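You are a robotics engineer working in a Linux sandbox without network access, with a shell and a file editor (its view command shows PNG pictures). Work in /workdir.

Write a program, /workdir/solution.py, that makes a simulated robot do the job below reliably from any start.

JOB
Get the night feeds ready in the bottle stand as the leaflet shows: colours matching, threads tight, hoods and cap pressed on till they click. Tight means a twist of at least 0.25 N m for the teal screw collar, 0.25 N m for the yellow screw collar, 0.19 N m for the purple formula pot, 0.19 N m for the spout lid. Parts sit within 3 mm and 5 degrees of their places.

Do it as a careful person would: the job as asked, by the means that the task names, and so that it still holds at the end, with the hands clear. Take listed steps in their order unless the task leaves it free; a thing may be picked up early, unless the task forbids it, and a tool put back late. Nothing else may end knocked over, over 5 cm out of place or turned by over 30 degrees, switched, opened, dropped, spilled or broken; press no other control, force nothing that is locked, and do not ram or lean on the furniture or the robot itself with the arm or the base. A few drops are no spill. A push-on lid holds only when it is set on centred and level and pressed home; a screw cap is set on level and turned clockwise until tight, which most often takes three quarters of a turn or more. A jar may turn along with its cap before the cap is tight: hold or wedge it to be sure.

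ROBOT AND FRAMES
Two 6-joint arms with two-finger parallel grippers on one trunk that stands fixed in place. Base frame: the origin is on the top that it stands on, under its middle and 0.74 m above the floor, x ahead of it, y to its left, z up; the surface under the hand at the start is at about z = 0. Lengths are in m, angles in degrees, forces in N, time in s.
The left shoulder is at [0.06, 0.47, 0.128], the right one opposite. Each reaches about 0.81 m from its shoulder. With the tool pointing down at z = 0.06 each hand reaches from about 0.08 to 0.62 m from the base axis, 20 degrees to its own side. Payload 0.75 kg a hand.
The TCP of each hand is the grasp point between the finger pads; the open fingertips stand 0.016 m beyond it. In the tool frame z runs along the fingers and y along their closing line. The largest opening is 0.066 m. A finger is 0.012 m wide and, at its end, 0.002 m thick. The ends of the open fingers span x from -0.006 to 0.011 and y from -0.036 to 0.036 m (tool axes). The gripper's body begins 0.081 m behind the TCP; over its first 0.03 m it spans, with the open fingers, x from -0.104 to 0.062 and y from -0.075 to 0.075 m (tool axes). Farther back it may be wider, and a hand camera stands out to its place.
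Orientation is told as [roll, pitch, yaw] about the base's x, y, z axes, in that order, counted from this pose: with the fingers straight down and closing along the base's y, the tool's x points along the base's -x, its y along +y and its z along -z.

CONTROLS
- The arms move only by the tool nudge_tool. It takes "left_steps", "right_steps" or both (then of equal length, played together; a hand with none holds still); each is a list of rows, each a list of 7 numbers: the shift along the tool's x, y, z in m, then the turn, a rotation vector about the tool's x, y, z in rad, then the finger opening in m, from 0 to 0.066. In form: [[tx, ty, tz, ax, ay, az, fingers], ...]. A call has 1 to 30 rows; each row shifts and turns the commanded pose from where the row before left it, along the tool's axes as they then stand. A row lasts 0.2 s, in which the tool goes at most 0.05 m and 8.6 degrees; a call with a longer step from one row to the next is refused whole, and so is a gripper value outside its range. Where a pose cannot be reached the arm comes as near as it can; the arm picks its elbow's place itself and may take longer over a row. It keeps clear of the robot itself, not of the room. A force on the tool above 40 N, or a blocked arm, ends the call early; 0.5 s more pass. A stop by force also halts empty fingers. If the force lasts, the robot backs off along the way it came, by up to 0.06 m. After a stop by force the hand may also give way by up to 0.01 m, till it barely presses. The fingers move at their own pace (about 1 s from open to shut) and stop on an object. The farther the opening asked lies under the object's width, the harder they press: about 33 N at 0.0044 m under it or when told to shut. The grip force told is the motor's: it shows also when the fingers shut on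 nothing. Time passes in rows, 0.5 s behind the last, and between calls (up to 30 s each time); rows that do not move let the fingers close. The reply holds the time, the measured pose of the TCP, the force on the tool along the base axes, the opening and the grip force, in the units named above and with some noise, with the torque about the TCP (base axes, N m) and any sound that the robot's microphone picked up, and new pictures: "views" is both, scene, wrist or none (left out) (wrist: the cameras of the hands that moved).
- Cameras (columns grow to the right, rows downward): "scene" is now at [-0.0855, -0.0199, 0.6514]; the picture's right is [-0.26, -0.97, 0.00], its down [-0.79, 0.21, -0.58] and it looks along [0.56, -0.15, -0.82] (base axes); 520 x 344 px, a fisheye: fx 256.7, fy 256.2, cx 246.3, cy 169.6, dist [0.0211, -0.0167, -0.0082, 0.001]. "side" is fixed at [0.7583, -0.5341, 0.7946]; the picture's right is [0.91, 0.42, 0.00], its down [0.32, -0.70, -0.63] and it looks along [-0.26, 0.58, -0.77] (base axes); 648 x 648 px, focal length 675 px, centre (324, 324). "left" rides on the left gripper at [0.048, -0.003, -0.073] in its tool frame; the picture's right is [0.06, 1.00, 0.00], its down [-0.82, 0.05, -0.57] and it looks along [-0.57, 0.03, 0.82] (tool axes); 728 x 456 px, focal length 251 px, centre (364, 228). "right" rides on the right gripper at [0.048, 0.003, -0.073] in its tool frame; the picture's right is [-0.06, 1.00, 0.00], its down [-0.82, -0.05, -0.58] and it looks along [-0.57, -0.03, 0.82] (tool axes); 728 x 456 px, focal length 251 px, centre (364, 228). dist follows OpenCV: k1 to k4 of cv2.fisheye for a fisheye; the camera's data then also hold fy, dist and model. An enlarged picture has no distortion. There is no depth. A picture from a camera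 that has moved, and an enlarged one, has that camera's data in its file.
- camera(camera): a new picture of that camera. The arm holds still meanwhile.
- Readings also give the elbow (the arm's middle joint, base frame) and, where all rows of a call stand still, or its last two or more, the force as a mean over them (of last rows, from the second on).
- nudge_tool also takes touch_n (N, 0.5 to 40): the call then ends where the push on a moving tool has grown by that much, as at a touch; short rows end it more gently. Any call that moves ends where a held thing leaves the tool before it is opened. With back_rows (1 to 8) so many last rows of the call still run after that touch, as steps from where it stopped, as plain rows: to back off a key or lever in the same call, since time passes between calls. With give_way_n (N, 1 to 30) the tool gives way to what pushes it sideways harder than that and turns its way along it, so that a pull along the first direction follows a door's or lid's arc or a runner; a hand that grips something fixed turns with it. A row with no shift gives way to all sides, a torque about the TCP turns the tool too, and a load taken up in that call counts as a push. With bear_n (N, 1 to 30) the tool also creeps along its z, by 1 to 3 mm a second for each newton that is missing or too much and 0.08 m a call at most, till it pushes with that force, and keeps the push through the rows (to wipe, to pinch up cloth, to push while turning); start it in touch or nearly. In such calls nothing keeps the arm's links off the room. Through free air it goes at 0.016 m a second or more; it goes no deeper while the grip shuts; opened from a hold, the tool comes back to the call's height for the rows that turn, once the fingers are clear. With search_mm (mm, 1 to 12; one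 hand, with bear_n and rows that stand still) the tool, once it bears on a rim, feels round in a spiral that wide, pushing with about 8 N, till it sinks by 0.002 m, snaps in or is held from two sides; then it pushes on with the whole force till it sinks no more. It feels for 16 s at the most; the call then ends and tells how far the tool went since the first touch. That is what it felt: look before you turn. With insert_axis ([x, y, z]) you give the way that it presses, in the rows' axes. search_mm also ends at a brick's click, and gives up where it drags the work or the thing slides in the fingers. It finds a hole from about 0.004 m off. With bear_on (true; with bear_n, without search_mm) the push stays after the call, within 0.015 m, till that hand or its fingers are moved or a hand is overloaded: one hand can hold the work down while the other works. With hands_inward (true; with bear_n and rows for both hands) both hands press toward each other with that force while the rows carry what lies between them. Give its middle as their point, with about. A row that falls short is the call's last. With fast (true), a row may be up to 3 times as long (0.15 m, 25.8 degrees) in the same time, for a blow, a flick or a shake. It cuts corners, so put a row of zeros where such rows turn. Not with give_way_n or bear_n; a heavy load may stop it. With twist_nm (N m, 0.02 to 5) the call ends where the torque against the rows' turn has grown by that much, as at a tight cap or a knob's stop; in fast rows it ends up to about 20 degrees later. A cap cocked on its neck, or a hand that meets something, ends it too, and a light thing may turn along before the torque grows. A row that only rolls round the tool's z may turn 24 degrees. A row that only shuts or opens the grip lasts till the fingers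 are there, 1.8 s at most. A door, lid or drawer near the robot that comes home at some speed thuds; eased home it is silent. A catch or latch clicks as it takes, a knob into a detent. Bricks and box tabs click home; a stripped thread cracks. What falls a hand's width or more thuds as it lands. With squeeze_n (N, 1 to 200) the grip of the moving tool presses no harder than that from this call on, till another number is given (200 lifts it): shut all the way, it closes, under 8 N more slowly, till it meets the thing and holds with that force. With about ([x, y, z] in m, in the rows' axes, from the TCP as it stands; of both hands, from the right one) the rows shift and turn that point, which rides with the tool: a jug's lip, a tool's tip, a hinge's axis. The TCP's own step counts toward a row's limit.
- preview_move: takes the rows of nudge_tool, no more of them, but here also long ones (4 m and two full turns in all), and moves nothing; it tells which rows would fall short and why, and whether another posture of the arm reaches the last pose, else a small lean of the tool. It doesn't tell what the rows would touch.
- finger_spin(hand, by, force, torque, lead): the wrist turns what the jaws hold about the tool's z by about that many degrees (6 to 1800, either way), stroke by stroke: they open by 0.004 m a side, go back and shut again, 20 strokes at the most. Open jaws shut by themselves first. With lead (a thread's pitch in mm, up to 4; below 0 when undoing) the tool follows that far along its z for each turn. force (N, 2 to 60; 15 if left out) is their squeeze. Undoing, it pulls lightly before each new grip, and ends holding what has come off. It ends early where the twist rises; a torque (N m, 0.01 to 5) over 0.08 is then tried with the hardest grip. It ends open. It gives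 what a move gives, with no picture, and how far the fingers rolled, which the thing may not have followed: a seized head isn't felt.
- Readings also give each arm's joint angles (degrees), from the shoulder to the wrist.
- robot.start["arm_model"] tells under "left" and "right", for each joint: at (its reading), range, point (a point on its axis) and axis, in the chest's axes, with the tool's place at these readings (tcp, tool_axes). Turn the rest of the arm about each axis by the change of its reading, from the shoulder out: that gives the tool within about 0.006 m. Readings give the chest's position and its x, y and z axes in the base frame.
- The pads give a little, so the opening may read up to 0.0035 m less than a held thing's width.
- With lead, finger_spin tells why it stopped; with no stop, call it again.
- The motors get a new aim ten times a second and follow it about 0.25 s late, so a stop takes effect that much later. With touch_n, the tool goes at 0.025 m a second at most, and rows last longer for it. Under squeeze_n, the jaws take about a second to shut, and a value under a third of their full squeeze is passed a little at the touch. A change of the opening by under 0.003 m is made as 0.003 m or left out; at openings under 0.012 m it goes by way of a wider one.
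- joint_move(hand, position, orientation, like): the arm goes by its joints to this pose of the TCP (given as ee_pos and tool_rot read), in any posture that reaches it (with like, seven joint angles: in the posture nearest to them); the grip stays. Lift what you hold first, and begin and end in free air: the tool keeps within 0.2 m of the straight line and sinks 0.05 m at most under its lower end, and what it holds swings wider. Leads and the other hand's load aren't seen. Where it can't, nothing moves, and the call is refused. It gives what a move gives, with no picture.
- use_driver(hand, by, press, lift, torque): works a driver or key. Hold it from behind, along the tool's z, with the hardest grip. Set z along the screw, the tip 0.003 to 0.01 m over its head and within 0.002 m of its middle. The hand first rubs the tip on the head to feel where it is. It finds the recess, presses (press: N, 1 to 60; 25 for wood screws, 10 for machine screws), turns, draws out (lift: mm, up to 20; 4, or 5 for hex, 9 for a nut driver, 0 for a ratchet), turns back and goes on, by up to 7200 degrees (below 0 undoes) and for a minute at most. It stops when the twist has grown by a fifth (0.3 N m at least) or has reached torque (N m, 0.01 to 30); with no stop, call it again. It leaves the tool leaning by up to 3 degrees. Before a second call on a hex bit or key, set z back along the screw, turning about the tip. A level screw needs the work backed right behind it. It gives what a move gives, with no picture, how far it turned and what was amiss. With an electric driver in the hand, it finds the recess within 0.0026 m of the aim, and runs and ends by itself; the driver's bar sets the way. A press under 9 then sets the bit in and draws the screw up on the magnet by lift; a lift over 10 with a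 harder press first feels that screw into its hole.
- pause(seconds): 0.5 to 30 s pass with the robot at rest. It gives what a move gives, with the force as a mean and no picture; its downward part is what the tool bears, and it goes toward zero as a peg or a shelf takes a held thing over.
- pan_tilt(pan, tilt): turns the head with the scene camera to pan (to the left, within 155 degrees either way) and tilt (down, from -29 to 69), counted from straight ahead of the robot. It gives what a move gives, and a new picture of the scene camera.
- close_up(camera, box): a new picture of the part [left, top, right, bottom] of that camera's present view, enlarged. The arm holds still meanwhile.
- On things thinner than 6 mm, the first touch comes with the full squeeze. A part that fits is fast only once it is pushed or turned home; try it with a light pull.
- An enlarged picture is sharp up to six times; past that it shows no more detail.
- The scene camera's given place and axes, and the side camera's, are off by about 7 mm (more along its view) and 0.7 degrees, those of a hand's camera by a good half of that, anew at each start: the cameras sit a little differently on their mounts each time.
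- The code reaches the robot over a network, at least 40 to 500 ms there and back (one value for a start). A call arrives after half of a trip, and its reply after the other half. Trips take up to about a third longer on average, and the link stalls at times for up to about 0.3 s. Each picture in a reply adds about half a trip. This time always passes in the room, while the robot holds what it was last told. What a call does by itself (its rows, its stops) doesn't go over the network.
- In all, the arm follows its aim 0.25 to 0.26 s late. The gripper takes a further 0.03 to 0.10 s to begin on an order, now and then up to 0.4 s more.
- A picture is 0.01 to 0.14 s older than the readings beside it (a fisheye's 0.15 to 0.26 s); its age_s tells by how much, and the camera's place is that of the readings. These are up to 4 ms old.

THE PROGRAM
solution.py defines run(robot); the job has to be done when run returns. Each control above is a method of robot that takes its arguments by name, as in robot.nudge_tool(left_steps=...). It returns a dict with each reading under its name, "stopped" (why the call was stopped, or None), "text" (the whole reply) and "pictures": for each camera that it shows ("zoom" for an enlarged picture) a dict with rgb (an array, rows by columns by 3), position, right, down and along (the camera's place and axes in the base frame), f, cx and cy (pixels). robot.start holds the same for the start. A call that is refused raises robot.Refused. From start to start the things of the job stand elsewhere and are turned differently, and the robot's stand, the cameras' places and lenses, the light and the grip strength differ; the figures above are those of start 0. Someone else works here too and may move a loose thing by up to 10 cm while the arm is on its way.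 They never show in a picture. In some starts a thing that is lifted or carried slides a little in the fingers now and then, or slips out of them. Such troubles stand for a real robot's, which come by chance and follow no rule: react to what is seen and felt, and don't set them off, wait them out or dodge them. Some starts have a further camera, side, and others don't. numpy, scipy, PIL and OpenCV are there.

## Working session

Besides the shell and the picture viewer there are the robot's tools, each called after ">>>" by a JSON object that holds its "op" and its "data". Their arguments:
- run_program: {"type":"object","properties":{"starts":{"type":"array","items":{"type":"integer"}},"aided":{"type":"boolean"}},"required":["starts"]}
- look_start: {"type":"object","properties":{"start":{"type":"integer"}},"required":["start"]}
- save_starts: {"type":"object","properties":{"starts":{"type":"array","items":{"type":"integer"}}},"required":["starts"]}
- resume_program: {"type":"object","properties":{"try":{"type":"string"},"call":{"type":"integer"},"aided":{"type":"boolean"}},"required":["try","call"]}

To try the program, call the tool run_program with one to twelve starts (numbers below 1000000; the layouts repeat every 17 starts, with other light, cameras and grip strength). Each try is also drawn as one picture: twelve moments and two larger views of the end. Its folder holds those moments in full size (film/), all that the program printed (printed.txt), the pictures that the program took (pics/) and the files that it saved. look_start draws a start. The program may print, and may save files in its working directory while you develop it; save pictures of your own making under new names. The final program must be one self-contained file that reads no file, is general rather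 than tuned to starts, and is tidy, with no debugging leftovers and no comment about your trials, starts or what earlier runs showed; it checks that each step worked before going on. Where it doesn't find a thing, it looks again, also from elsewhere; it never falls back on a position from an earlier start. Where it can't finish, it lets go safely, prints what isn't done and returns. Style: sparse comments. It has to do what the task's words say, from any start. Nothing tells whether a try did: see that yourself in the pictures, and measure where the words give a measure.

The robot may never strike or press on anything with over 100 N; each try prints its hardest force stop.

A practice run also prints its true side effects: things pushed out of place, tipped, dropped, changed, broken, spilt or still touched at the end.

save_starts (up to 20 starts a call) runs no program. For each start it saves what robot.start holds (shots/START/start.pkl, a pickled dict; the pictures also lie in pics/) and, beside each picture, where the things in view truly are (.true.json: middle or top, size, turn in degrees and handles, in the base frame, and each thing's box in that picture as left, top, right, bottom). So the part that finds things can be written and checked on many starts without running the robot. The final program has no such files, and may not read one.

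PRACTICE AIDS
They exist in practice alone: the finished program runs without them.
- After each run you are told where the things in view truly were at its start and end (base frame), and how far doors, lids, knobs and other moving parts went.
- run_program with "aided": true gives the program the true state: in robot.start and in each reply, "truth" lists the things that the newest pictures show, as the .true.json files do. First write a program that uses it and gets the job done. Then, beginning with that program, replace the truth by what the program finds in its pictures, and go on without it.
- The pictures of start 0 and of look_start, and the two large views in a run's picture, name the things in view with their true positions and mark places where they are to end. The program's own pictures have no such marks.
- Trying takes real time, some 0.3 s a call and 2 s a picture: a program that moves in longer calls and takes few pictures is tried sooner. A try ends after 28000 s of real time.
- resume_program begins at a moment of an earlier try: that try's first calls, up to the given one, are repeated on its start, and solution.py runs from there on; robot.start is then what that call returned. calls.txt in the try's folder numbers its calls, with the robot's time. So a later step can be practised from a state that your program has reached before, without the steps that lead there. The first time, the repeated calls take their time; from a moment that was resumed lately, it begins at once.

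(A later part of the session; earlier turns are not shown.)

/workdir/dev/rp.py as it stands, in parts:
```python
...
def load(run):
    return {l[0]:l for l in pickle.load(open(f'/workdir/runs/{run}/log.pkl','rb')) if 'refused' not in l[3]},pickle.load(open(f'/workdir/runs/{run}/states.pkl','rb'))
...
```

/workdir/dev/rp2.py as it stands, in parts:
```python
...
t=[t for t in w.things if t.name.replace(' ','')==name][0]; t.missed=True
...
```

```bash
cd /workdir && cat src/h_job.py dev/rec.py dev/m.py dev/dry.py dev/ed.py dev/sum.sh
```

```text
# ---------------------------------------------------------------- the job

PARTS = {"ring": "teal pink yellow", "bottle": "teal yellow", "vent": "blue blue", "teat": "cream cream",
         "collar": "teal yellow", "hood": "teal yellow", "base pot": "pink", "top pot": "purple",
         "lid": "white", "cap": "orange", "peg": "grey grey"}
TIGHT = {"collar": 0.25, "top pot": 0.19, "lid": 0.19}
ATTEMPTS = 5

# Two hands have no room at the rings, so each jar is screwed together on the table in front.
STEPS = [("teal", "start"), ("yellow", "start"), ("yellow", "bench"), ("teal", "vent"), ("yellow", "vent"),
         ("teal", "teat"), ("yellow", "teat"), ("yellow", "collar"), ("yellow", "ring"),
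         ("teal", "bench"), ("teal", "collar"), ("teal", "ring"), ("teal", "hood"), ("yellow", "hood"),
         ("pink", "bench"), ("pink", "top pot"), ("pink", "lid"), ("pink", "ring"), ("pink", "cap")]


class Job:
    def __init__(self, robot):
        self.world = World()
        self.hands = Hands(robot, self.world)
        things = [Thing(self.world, kind, colour) for kind, colours in PARTS.items() for colour in colours.split()]
        self.jars = {thing.colour: thing for thing in things if thing.below == "ring"}
        self.started, self.benches, self.failures = set(), {}, dict.fromkeys(STEPS, 0)

    def part(self, jar, kind):
        """The part of this kind that sits on the jar."""
        return next((part for part, _ in self.world.tower(jar) if part.kind == kind), None)

    def options(self, jar, kind):
        """The things that could serve as this part of the jar."""
        if self.part(jar, kind):
            return [self.part(jar, kind)]
        return [thing for thing in self.world.things if thing.kind == kind and thing.holder is None
                and (thing.colour == jar.colour or kind in UNMATCHED)]

    def done(self, colour, kind):
        jar = self.jars[colour]
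        if kind in ("start", "ring"):
            return jar.seat is not None or kind == "start" and jar in self.started
        if kind == "bench":
            return self.done(colour, "lid" if colour == "pink" else "collar") or self.at_bench(jar)
        part = self.part(jar, kind)
        return part is not None and (part.fast or kind in ("vent", "teat"))

    def next_step(self):
        """The first step that is still to do, leaving out jars where one has been given up."""
        given_up = set()
        for step in STEPS:
            if step[0] not in given_up and not self.done(*step):
                if self.failures[step] < ATTEMPTS:
                    return step
                given_up.add(step[0])
        return None

    def needs(self, colour, kind):
        jar = self.jars[colour]
        kind = {"start": "ring", "bench": "top pot" if colour == "pink" else "collar"}.get(kind, kind)
        return [jar] + self.options(jar, kind)

    def at_bench(self, jar):
        if jar not in self.benches:
            return False
        T = inv(self.benches[jar]) @ self.world.where(jar)
        return norm(T[:3, 3]) < 0.015 and tilt_of(T) < 10 * DEG

    def choose(self, parts, seat):
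        """Of two like parts the one to use now, so that the other is also easy to fit."""
        seats = [other for other in self.world.known() if parts[0].fits(other) and other is not seat
                 and other.root().below == "ring" and not self.part(other, parts[0].kind)]

        def merit(part):
            pairs = [(part, seat)] + list(zip([other for other in parts if other is not part], seats))
            return sum(weight * max(self.hands.plan(*pair)[0], -20) for weight, pair in zip((1.2, 1), pairs))

        return max(parts, key=merit) if len(parts) > 1 else parts[0]

    def do(self, colour, kind):
        jar, *options = self.needs(colour, kind)
        found = [thing for thing in options if thing.T is not None]
        if jar.T is None or not found:
            raise Setback(f"the {(options[0] if jar.T is not None else jar).name} is not in sight")
        if kind in ("start", "ring"):
            self.hands.seat(jar, found[0])
            self.started.add(jar)
            return
        if kind == "bench":
            self.benches[jar] = self.hands.bench(jar, found[0])
            self.hands.carry(jar, self.benches[jar])
            if not self.at_bench(jar):
                raise Setback(f"the {jar.name} does not stand where it was put")
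            return
        if not self.part(jar, kind):
            seat = self.part(jar, found[0].below)
            for arm in self.hands.arms:
                arm.clicked = False
            self.hands.seat(self.choose([thing for thing in found if not thing.missed] or found, seat), seat)
        if kind in TIGHT:
            self.hands.screw(self.part(jar, kind), jar, TIGHT[kind])
        elif kind in ("hood", "cap"):
            self.hands.press(self.part(jar, kind))

    def recover(self, wanted):
        for _ in range(ATTEMPTS):
            try:
                self.hands.free_hands()
                self.hands.look_round(wanted)
                return
            except Setback as setback:
                print(f"While starting afresh, {setback}.")
        for arm in self.hands.arms:
            self.hands.abandon(arm)

    def work(self):
        self.recover(self.world.things)
        while step := self.next_step():
            self.hands.planner.whim = 0.7 * self.failures[step]
            wanted = self.needs(*step)
            try:
                self.do(*step)
            except Setback as setback:
                print(f"{setback}; looking again.".capitalize())
                self.failures[step] += 1
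                self.recover(wanted)
            if self.next_step() is None:
                self.recover([])

    def report(self):
        undone = [f"{kind} for the {self.jars[colour].name}" for colour, kind in STEPS
                  if kind not in ("start", "bench") and not self.done(colour, kind)]
        print("Not done: " + ", ".join(undone) + "." if undone else "The night feeds are ready.")


def run(robot):
    job = Job(robot)
    job.work()
    job.report()
import pickle, time, cv2, io, base64, zlib, traceback
np.set_printoptions(precision=1, suppress=True, linewidth=200, formatter={'float':lambda v:f'{v:.1f}'})
STATE=None
class Rec:
    def __init__(s, robot):
        s.r=robot; s.start=robot.start; s.Refused=robot.Refused; s.log=[]; s.n=0; s.states={}; s.truth=[]; s.t=0; s.est={}
        s.log.append((0,'start',{},s.strip(robot.start),0))
    def strip(s,r):
        d=dict(r); d['pictures']={c:{k:(v if k!='rgb' else cv2.imencode('.png',v)[1]) for k,v in p.items()} for c,p in r.get('pictures',{}).items()}
        return d
    def __getattr__(s,name):
        f=getattr(s.r,name)
        def g(**kw):
            t=time.time(); s.n+=1
            try: r=f(**kw)
            except s.r.Refused as e:
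                s.n-=1; s.log.append((s.n,name,kw,{'refused':str(e)},time.time()-t)); raise
            s.log.append((s.n,name,kw,s.strip(r),time.time()-t)); s.t=r.get('time_s',s.t)
            if r.get('pictures'): s.truth=r.get('truth') or []
            extra=[l for l in r['text'].split('\n') if not l.startswith(('time_s','left_','right_','left joints','right joints','chest','head pan','taken','stops so far'))]
            if name!='close_up' and (extra or r['stopped']): note('   TEXT',r['stopped'],extra)
            return r
        return g
    def save(s):
        pickle.dump(s.log,open('log.pkl','wb')); pickle.dump(s.states,open('states.pkl','wb')); pickle.dump(s.est,open('est.pkl','wb'))
        open('notes.txt','w').write('\n'.join(NOTES)+'\n')
NOTES=[]; REC=None
def note(*a): NOTES.append(f'{REC.n:4d} {REC.t:6.1f} '+' '.join(str(x) for x in a))
class Pk(pickle.Pickler):
    def persistent_id(s,o):
        if o is REC: return ('rec',)
        if isinstance(o,type) and o.__name__ in globals() and o is globals()[o.__name__] and not o.__module__.startswith(('numpy','scipy')): return ('g',o.__name__)
        if isinstance(o,Shape): return ('shape',[k for k,v in SHAPES.items() if v is o][0])
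        if isinstance(o,np.ndarray) and o.size>100000: return ('none',)
class Un(pickle.Unpickler):
    def persistent_load(s,p): return {'rec':lambda:REC,'g':lambda:globals()[p[1]],'shape':lambda:SHAPES[p[1]],'none':lambda:None}[p[0]]()
def dumps(o): b=io.BytesIO(); Pk(b).dump(o); return zlib.compress(b.getvalue())
def loads(b): return Un(io.BytesIO(zlib.decompress(b))).load()
def snap(label,o): REC.states[label]=(REC.n,dumps(o)); note('SNAP',label)
Arm.outlooks=2; Arm.laden=False; Thing.turned=0.
def restore():
    n,b=pickle.loads(base64.b64decode(STATE)); REC.n=n; o=loads(b); HH[:]=[x for x in (list(o) if isinstance(o,tuple) else [o,getattr(o,'H',None),getattr(o,'hands',None)]) if isinstance(x,Hands)][:1]; return o
TRUE={'teal bottle':'teal feeding bottle','yellow bottle':'yellow feeding bottle','blue vent':'vent tube','cream teat':'silicone teat','pink base pot':'pink formula pot','purple top pot':'purple formula pot','teal collar':'teal screw collar','yellow collar':'yellow screw collar','teal hood':'teal bottle hood','yellow hood':'yellow bottle hood','white lid':'spout lid','orange cap':'spout cap'}
def true_of(world,t):
    T=world.where(t); m=T[:3,:3]@t.shape.middle+T[:3,3]
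    c=[x for x in REC.truth if x['name']==TRUE.get(t.name)]
    return (m,min(c,key=lambda x:norm(np.array(x['centre'])-m))) if c else (m,None)
def report(world,things):
    out=[]
    for t in things:
        if t is None or t.T is None: continue
        m,x=true_of(world,t); s=getattr(t,'sighting',None)
        out.append(f"{t.name.split()[-1]}{'' if t.seen else ' UNSEEN'} s{s.support if s else 0:.2f}/{s.edges if s else 0} t{tilt_of(world.where(t))/DEG:.1f}"+(f" true{[round(v*1000) for v in x['centre']]} err{(m-x['centre'])/MM} T{x['tilt']} y{x['yaw']:.0f}" if x else f" {m/MM}"))
    return ' | '.join(out)
FOCUS=[]; HH=[]
def instrument():
    init=Hands.__init__
    def init2(s,*a): init(s,*a); HH[:]=[s]
    Hands.__init__=init2
    look,glide,grip,plan=Arm.look,Arm.glide,Arm.grip,Hands.plan
    def look2(s,*a,**k):
        s.H=HH[0] if HH else None; before=dumps(s); r=look(s,*a,**k); REC.est[REC.n]=before
        note('  look',report(s.world,FOCUS),'MISSED' if any(t.missed for t in s.world.things) else '',*[t.name for t in s.world.things if t.missed]); return r
    def glide2(s,T,*a,**k):
        d=norm((T-s.tool())[:3,3]); r=glide(s,T,*a,**k); note('  glide',round(d/MM,1),'left',(T-s.tool())[:3,3]/MM,'f',np.array(r.get(s.hand+'_mean force',r[s.hand+'_ft_force']))); return r
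    def grip2(s,o,**k):
        r=grip(s,o,**k); note('  grip',o,k,s.gap,r[s.hand+'_gripper_force']); return r
    def plan2(s,thing,goal,*a,**k):
        r=plan(s,thing,goal,*a,**k); FOCUS[:]=[thing]+([goal] if isinstance(goal,Thing) else [])
        note('PLAN',thing.name,r[1].hand,round(r[2].angle/DEG),f'w{r[2].width/MM:.0f}','flip' if r[2].T[2,0]>1e-6 else '','stop' if r[5] is not goal else '',np.round(r[0])); return r
    screw,follow,seat=Hands.screw,Arm.follow,Hands.seat
    def screw2(s,cap,jar,*a,**k):
        FOCUS[:]=[cap,jar]; r=s.planner.pairing(jar,s.world.where(jar),cap,s.world.where(cap))
        note('SCREW',cap.name,np.round(r[0]),[(x[0].hand,round(x[1].angle/DEG),round(x[2]/DEG)) for x in r[1:3] if x],round(r[3]/DEG)); return screw(s,cap,jar,*a,**k)
    def follow2(s,*a,**k):
        T=s.tool(); r=follow(s,*a,**k)
        if 'twist_nm' in k or k.get('wrench') is not None:
            note('  stroke',round(offset(s.tool()@inv(T))[5]/DEG),'off',(s.tool()-T)[:3,3]/MM,'f',np.array(r.get(s.hand+'_mean force',r[s.hand+'_ft_force'])),r['left_wrist_torque'][2],r['right_wrist_torque'][2],s.gap)
        return r
    def seat2(s,thing,*a,**k):
        s.__dict__.pop('sitting',0)
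        try: return seat(s,thing,*a,**k)
        finally:
            if hasattr(s,'sitting'): note('SITS',thing.name,s.sitting[:3,3]/MM,round(tilt_of(s.sitting)/DEG,1))
    Hands.screw,Arm.follow,Hands.seat=screw2,follow2,seat2
    watch=Hands.watch
    def watch2(s,thing):
        before=dumps((s,thing)); watch(s,thing); REC.est[REC.n]=before; note('  watch',report(s.world,FOCUS),'MISSED' if any(t.missed for t in s.world.things) else '',*[t.name for t in s.world.things if t.missed])
    Hands.watch=watch2
    trim=Arm.trim_to; press=Hands.press
    def press2(s,cap): FOCUS[:]=[cap,cap.root()]; note('PRESS',cap.name); return press(s,cap)
    Hands.press=press2
    def trim2(s,T,point,slack):
        a=s.miss(T,point,slack)*slack; c=apply(inv(s.tool()),point[None]); r=trim(s,T,point,slack); b=s.miss(T,apply(s.tool(),c)[0],slack)*slack
        note('  trim',a[:3]/MM,a[3:]/DEG,'->',b[:3]/MM,b[3:]/DEG,s.side); return r
    Arm.trim_to=trim2
    Arm.look,Arm.glide,Arm.grip,Hands.plan=look2,glide2,grip2,plan2
def run(robot):
    global REC
    REC=Rec(robot); instrument()
    try: main(REC)
    except Exception: note(traceback.format_exc()); print(traceback.format_exc()[-600:])
    finally: REC.save()
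def main(robot):
    do,recover=Job.do,Job.recover; skip=[bool(STATE)]
    def do2(s,*step):
        snap(f"{step[0]}-{step[1].replace(' ','')}-{s.failures[step]}",s)
        try: do(s,*step)
        except Setback as e: note('SETBACK',step,e); raise
    def rec2(s,w):
        if skip and skip.pop(): return
        snap(f'rec{REC.n}',s); recover(s,w)
        note('RECOVERED astray',[t.name for t in s.world.astray()],'seats',[(t.name,t.seat.name) for t in s.world.known() if t.seat and not t.fast]); note('   ',report(s.world,[t for t in w if t.T is not None]))
    Job.do,Job.recover=do2,rec2
    if STATE:
        job=restore(); job.failures={s:job.failures.get(s,0) for s in STEPS}; job.hands.head.whole=None
        for t in job.world.things: t.below,t.touch,t.rest,t.home=SEATS.get(t.kind,(None,0,0,0))
        if FIRST: FIRST(job)
    else: job=Job(robot)
    job.work(); job.report()
FIRST=None
import sys,json,time,pickle
from sol import *
from logs import KIND
class FakeRobot:
    def __init__(s): s.start=pickle.load(open('/workdir/shots/0/start.pkl','rb'))
T=[0]
def dry_arm():
    def follow(s,path,speed,rest=2,**k):
        path=np.vstack([s.q,path]); s.q=path[-1]; T[0]+=mileage(path)[-1]/speed+1; 
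        if leeway(path).min()<-6*DEG: print('   LIMIT',(path[leeway(path).argmin()]/DEG).round())
        if not s.held: s.gap=s.opening
        if k.get('wrench') is not None and k['wrench'][2]<-15: s.clicked=True
        return {'stopped':None}
    def look(s):
        for t in s.world.things: t.seen=True
    Arm.follow=follow; Arm.look=look; Arm.read=lambda s,r:r
    def grip(s,o,**k): s.opening=s.gap=o
    Arm.grip=grip
    def close_on(s,arm,thing,force): arm.gap=arm.grasp.width; arm.opening=0
    Hands.close_on=close_on; Hands.survey=lambda s:None; Hands.watch=lambda s,t:None; Arm.resync=lambda s:None
    def twist(s,p):
        low=[t for t in s.world.things if t.kind in TIGHT and t.holder and not t.fast and t.T[2,3]<t.home+.1*MM]
        return (-1 if s.held else 1)*bool(low)
    Arm.twist=twist
def setup(n,dirs=None):
    job=Job(FakeRobot()); world,H=job.world,job.hands; tr=json.load(open(f'/workdir/shots/{n}/pics/000_scene.true.json'))['things']; D={}
    for a in H.arms: a.q=a.posture(*HOME); a.outlooks=2
    def add(k,c,T):
        t=[t for t in world.things if (t.kind,t.colour)==(k,c) and t.T is None][0]; world.put(t,T,np.zeros((6,6))); D.setdefault(k,[]).append(t); D[c+' '+k]=t
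    for t in tr:
        c=np.array(t['centre'])
        if t['name']=='bottle stand':
            a=np.radians(t['yaw']); u=np.array([np.cos(a),np.sin(a),0])
            for k,col in ((-1,'teal'),(0,'pink'),(1,'yellow')): add('ring',col,pose(p=(c+k*.085*u)*[1,1,0]+UP*STAND_FLOOR))
        elif t['name'] in KIND:
            k,col=KIND[t['name']]; k={'pink':'base pot','purple':'top pot'}.get(k,k)
            R=np.eye(3) if t['tilt']<5 else rot_about(2,(t['yaw'] if dirs is None else dirs)*DEG)@rot_about(1,t['tilt']*DEG)
            add(k,col,pose(R,c-R@SHAPES[k].middle))
    return job,H,D
def verbose():
    pick,screw,press=Hands.pick,Hands.screw,Hands.press; plan=Hands.plan; last=[0]
    def p(s,thing,place): last[0]=plan(s,thing,place); return last[0]
    def pk(s,arm,thing,g,spin):
        r=last[0]; print(f"{thing.name.split()[-1]}:{r[1].hand[0]}{r[2].angle/DEG:.0f}w{r[2].width/MM:.0f}{'F' if r[2].T[2,0]>1e-6 else ''}({r[0]:.0f})",end=' ',flush=True); pick(s,arm,thing,g,spin)
    def sc(s,cap,jar,tw):
        r=s.planner.pairing(jar,s.world.where(jar),cap,s.world.where(cap)); print('[',*[f'{x[0].hand[0]}{x[1].angle/DEG:.0f}' for x in r[1:3] if x],round(r[3]/DEG),f'({r[0]:.0f})]',end=' '); screw(s,cap,jar,tw)
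    Hands.plan,Hands.pick,Hands.screw=p,pk,sc
if __name__=='__main__':
    dry_arm(); verbose()
    for n in map(int,sys.argv[1:]):
        job,H,D=setup(n); T[0]=0; print('\n==',n); t0=time.time(); job.work(); job.report(); print('time',round(T[0]),round(time.time()-t0))
import re
def sub(f,a,b,n=1):
    s=open('/workdir/src/'+f).read(); assert s.count(a)==n,(f,a,s.count(a)); open('/workdir/src/'+f,'w').write(s.replace(a,b))
def between(f,a,b,new):
    s=open('/workdir/src/'+f).read(); assert s.count(a)==1,(a,s.count(a)); i=s.index(a); j=s.index(b,i) if b else len(s); open('/workdir/src/'+f,'w').write(s[:i]+new+s[j:])
#!/bin/bash
# short digest of runs: sum.sh 026
for d in /workdir/runs/$1*; do echo "== $(basename $d)"; grep -h "SETBACK\|RECOVERED\|SITS\|TEXT\|PLAN\|SCREW\|Error" $d/notes.txt | sed -E 's/^ *([0-9]+) +[0-9.]+ +/\1 /; s/  +/ /g; s/ seats .*//; s/TEXT None \[.heard: (.*).\]/<\1>/; s/^([0-9]+) PLAN [a-z]+ ([a-z ]+) (l|r)[a-z]+ /\1:\2 \3/; s/^[0-9]+ SITS [a-z ]+/=/; s/^[0-9]+ SCREW [a-z ]+/SCREW /; s/[(]'"'"'(l|r)[a-z]+'"'"', /\1/g; s/\.0$//' | cut -c1-150 | paste -sd'|' ; done
```

```bash
cd /workdir && ls runs | tail -8; ls runs/026_start2 runs/026_start2/film | head -50; cat dev/rp.py dev/rp2.py; python - <<'P'
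import json
for n in range(17):
    tr=json.load(open(f'/workdir/shots/{n}/pics/000_scene.true.json'))['things']
    print(n,[( [round(v*1000) for v in t['centre']],t['tilt'],round(t['yaw'])) for t in tr if t['name']=='vent tube'])
print([t['name'] for t in tr])
P
```

```text
023_start0
024_start0
025_start0
025_start15
026_start1
026_start2
026_start3
026_start4
runs/026_start2:
calls.txt
est.pkl
film
film.png
log.pkl
notes.txt
pics
printed.txt
solution.py
states.pkl

runs/026_start2/film:
00_0s.png
01_22s.png
02_50s.png
03_74s.png
04_99s.png
05_124s.png
06_163s.png
07_204s.png
08_278s.png
09_349s.png
10_451s.png
11_556s.png
import sys,pickle,time,solrec as S
from solrec import *
from t1 import overlay
from plot import grid
class R: truth=[]; n=0; t=0
S.REC=R
def load(run):
    return {l[0]:l for l in pickle.load(open(f'/workdir/runs/{run}/log.pkl','rb')) if 'refused' not in l[3]},pickle.load(open(f'/workdir/runs/{run}/states.pkl','rb'))
def pic(log,n,H):
    r=log[n][3]; (c,d),=r['pictures'].items(); d=dict(d); d['rgb']=cv2.imdecode(d['rgb'],1); R.truth=R.truth+(r.get('truth') or [])
    for a in H.arms:
        for m in range(n,0,-1):
            if 'left_ee_pos' in log[m][3]: a.read(log[m][3]); break
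    return Picture(d,H.head) if c=='zoom' else [a for a in H.arms if a.hand==c][0].shoot(d)
if __name__=='__main__':
    run,label=sys.argv[1:3]; log,st=load(run); n,b=st[label]; job=loads(b); w=job.world
    calls=[int(x) for x in sys.argv[3:] if x.isdigit()] or [m for m in sorted(log) if m>n and log[m][1]=='close_up'][:3]
    for a in job.hands.arms:
        if a.held: t=a.held; a.held=None; w.detach(t,2*MM); print('dropped',t.name)
    for t in w.things:
        if t.name.replace(' ','') in sys.argv: t.missed=True
    ps=[pic(log,m,job.hands) for m in calls]; before=w.astray(); print(calls,[t.name for t in before])
    t0=time.time(); w.find(ps); print('took',round(time.time()-t0,1),'astray',[t.name for t in w.astray()])
    for t in w.known():
        if t in before or t.missed: print(report(w,[t]),getattr(t,'score',0),t.seat and t.seat.name)
    grid([cv2.resize(overlay(p,w,1),None,fx=.6,fy=.6) for p in ps],2,'m.png')
from rp import *
run,label,name=sys.argv[1:4]; log,st=load(run); n,b=st[label]; job=loads(b); w=job.world
calls=[int(x) for x in sys.argv[4:]]
t=[t for t in w.things if t.name.replace(' ','')==name][0]; t.missed=True
ps=[pic(log,m,job.hands) for m in calls]
for p in ps: w.observe(p,but=[t])
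print(true_of(w,t)[1]['centre'])
for p in ps:
  for fallen in (False,True):
    others=w.bodies(p,but=[x for x,_ in w.tower(t)]); like=w.unexplained(p,p.likeness(t.colour),others); C=p.view(w.x)
    for src in (w.on_top,w.near_seats):
        for sc,T,sp in src(p,t,others,fallen):
            s=Sighting(p,t,inv(C)@T,sp,others); U=C@s.A
            if sc>.3: print(fallen,src.__name__,f'{sc:.2f} {s.support:.2f}/{s.edges} -> {math.sqrt(sc*s.support):.2f}',apply(U,t.shape.middle[None])[0]/MM,round(tilt_of(T)/DEG),round(tilt_of(U)/DEG))
grid([overlay(p,w,1.5) for p in ps],2,'m.png')
0 [([609, -247, 45], 0, 0), ([627, -145, 21], 81, 16)]
1 [([606, -230, 45], 0, 0), ([579, -161, 17], 75, -166)]
2 [([631, -182, 15], 79, 79), ([435, -122, 20], 80, 72)]
3 [([606, -230, 45], 0, 0), ([568, -164, 17], 75, -169)]
4 [([606, -237, 17], 75, -6), ([569, -164, 45], 0, 12)]
5 [([574, -257, 45], 0, -177), ([434, -160, 18], 75, 93)]
6 [([598, -261, 45], 0, 0), ([374, -298, 18], 84, -119)]
7 [([583, -204, 17], 75, -112), ([590, -122, 16], 72, -31)]
8 [([566, -237, 17], 75, 176), ([617, -86, 15], 72, 11)]
9 [([613, -247, 45], 0, -1), ([604, -146, 18], 75, -92)]
10 [([463, -160, 15], 79, 171), ([595, -147, 15], 79, 144)]
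11 [([599, -246, 17], 75, 96), ([616, -84, 18], 84, -149)]
12 [([523, -152, 18], 75, -103), ([597, -238, 17], 75, -25)]
13 [([462, -168, 17], 75, 64), ([609, -91, 14], 75, -159)]
14 [([448, -129, 17], 75, -65), ([612, -215, 18], 77, 40)]
15 [([598, -254, 45], 0, -8), ([609, -174, 45], 0, -8)]
16 [([464, -89, 18], 75, -91), ([603, -38, 18], 84, 134)]
['bottle stand', 'teal feeding bottle', 'vent tube', 'silicone teat', 'yellow feeding bottle', 'vent tube', 'silicone teat', 'pink formula pot', 'teal screw collar', 'teal bottle hood', 'yellow screw collar', 'yellow bottle hood', 'purple formula pot', 'spout lid', 'spout cap', 'night feed leaflet']
```

```bash
cd /workdir && ls runs/026_start2/pics | head -20; cat runs/026_start2/printed.txt; dev/sum.sh 026_start2; dev/sum.sh 026_start1
```

```text
000_left.json
000_left.png
000_right.json
000_right.png
000_scene.json
000_scene.png
000_side.json
000_side.png
007_scene.json
007_scene.png
008_zoom.json
008_zoom.png
009_zoom.json
009_zoom.png
010_zoom.json
010_zoom.png
014_right.json
014_right.png
015_right.json
015_right.png
The yellow bottle is not where it was; looking again.
The blue vent cannot be gripped where it lies; looking again.
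The blue vent cannot be gripped where it lies; looking again.
The blue vent cannot be gripped where it lies; looking again.
The blue vent cannot be gripped where it lies; looking again.
The blue vent cannot be gripped where it lies; looking again.
There is no room to turn the teal collar; looking again.
There is no room to turn the teal collar; looking again.
There is no room to turn the teal collar; looking again.
There is no room to turn the teal collar; looking again.
There is no room to turn the teal collar; looking again.
The pink base pot cannot be gripped where it lies; looking again.
The pink base pot cannot be gripped where it lies; looking again.
The pink base pot cannot be gripped where it lies; looking again.
The pink base pot cannot be gripped where it lies; looking again.
The pink base pot cannot be gripped where it lies; looking again.
Not done: vent for the yellow bottle, teat for the yellow bottle, collar for the yellow bottle, ring for the yellow bottle, collar for the teal bottle, ring for the teal bottle, hood for the teal bottle, hood for the yellow bottle, top pot for the pink base pot, lid for the pink base pot, ring for the pink base pot, cap for the pink base pot.
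== 026_start2
26 RECOVERED astray []|26:bottle r35 w40 24|=[1.0 0.2 0.2] 0|57:bottle r30 w40 stop 20|60 SETBACK ('yellow', 'start') the yellow bottle is not where it was|65 RECOVERED astray []|65:bottle r25 w40 stop 20|92:bottle l20 w40 24|=[0.0 -0.3 0.4] 0|117:bottle l35 w40 25|139:vent r60 w23 19|139:vent l0 w23 -inf|139:vent l0 w23 -inf|139:vent r60 w23 19|139:vent r60 w23 19|=[-1.0 -0.7 31.9] 0.3|166:vent l0 w23 -inf|166 SETBACK ('yellow', 'vent') the blue vent cannot be gripped where it lies|171 RECOVERED astray []|171:vent l0 w23 -inf|171 SETBACK ('yellow', 'vent') the blue vent cannot be gripped where it lies|174 RECOVERED astray []|174:vent l0 w23 -inf|174 SETBACK ('yellow', 'vent') the blue vent cannot be gripped where it lies|177 RECOVERED astray []|177:vent l0 w23 -inf|177 SETBACK ('yellow', 'vent') the blue vent cannot be gripped where it lies|180 RECOVERED astray []|180:vent l0 w23 -inf|180 SETBACK ('yellow', 'vent') the blue vent cannot be gripped where it lies|183 RECOVERED astray []|183:teat r30 w31 21|183:teat r35 w31 21|183:teat r30 w31 21|=[1.6 -1.5 69.9] 0.8|216:bottle l50 w54 20|243:collar l30 w55 19|=[0.5 -0.1 94.2] 0.6|SCREW -inf [] 0|266 SETBACK ('teal', 'collar') there is no room to turn the teal collar|271 RECOVERED astray []|SCREW -inf [] 0|271 SETBACK ('teal', 'collar') there is no room to turn the teal collar|274 RECOVERED astray []|SCREW -inf [] 0|274 SETBACK ('teal', 'collar') there is no room to turn the teal collar|277 RECOVERED astray []|SCREW -inf [] 0|277 SETBACK ('teal', 'collar') there is no room to turn the teal collar|280 RECOVERED astray []|SCREW -inf [] 0|280 SETBACK ('teal', 'collar') there is no room to turn the teal collar|283 RECOVERED astray []|283:base pot l0 w54 -inf|283 SETBACK ('pink', 'bench') the pink base pot cannot be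 gripped where it lies|286 RECOVERED astray []|286:base pot l0 w54 -inf|286 SETBACK ('pink', 'bench') the pink base pot cannot be gripped where it lies|289 RECOVERED astray []|289:base pot l0 w54 -inf|289 SETBACK ('pink', 'bench') the pink base pot cannot be gripped where it lies|292 RECOVERED astray []|292:base pot l0 w54 -inf|292 SETBACK ('pink', 'bench') the pink base pot cannot be gripped where it lies|295 RECOVERED astray []|295:base pot l0 w54 -inf|295 SETBACK ('pink', 'bench') the pink base pot cannot be gripped where it lies|298 RECOVERED astray []|301 RECOVERED astray []
== 026_start1
35 RECOVERED astray []|35:bottle l0 w40 -inf|35 SETBACK ('teal', 'start') the teal bottle cannot be gripped where it lies|38 RECOVERED astray []|38:bottle l0 w40 -inf|38 SETBACK ('teal', 'start') the teal bottle cannot be gripped where it lies|41 RECOVERED astray []|41:bottle l0 w40 -inf|41 SETBACK ('teal', 'start') the teal bottle cannot be gripped where it lies|44 RECOVERED astray []|44:bottle l0 w40 -inf|44 SETBACK ('teal', 'start') the teal bottle cannot be gripped where it lies|47 RECOVERED astray []|47:bottle l0 w40 -inf|47 SETBACK ('teal', 'start') the teal bottle cannot be gripped where it lies|50 RECOVERED astray []|50:bottle r30 w40 stop 20|73:bottle l35 w40 25|=[0.3 -0.4 0.0] 0.1|105:bottle l35 w40 25|126:vent r75 w23 15|126:vent l0 w23 -inf|126:vent r35 w23 24|126:vent l0 w23 -inf|126:vent r35 w23 24|=[-0.3 -0.0 31.7] 0.3|156:teat r30 w31 20|156:teat r30 w31 22|156:teat r30 w31 22|=[-0.3 0.8 69.9] 0.2|183:collar l25 w55 19|=[-0.2 0.3 94.2] 0.8|SCREW 33.0 [r80, 97), l35, 337)] 120|347:bottle l35 w55 24|=[0.9 -0.0 -0.0] 0.2|374:hood l25 w56 21|384 SETBACK ('yellow', 'hood') the fingers did not close on the yellow hood|391 RECOVERED astray []|391:hood l15 w56 22|=[0.1 0.1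 12.0] 1.1|428 <snap>|431:base pot r35 w54 20|445 TEXT stopped in row 8 (right hand): the held thing left the tool; the commanded pose is now the measured one ['stopped in row 8 (right hand): the |445 SETBACK ('pink', 'bench') the right arm stopped in row 8 (right hand): the held thing left the tool|452 RECOVERED astray []|452:base pot r35 w54 22|482:top pot l20 w54 22|=[1.2 -1.3 38.3] 0.3|SCREW 27.0 [r60, 112), l35, 337)] 90|635:lid l25 w21 24|=[-0.2 0.3 46.9] 0.6|SCREW 32.0 [r60, 105), l35, 330)] 90|789:base pot l40 w21 22|=[0.6 0.2 0.2] 0.3|822:cap l25 w28 20|=[-0.3 -0.7 29.2] 0.2|857 <snap>|866 RECOVERED astray []
```

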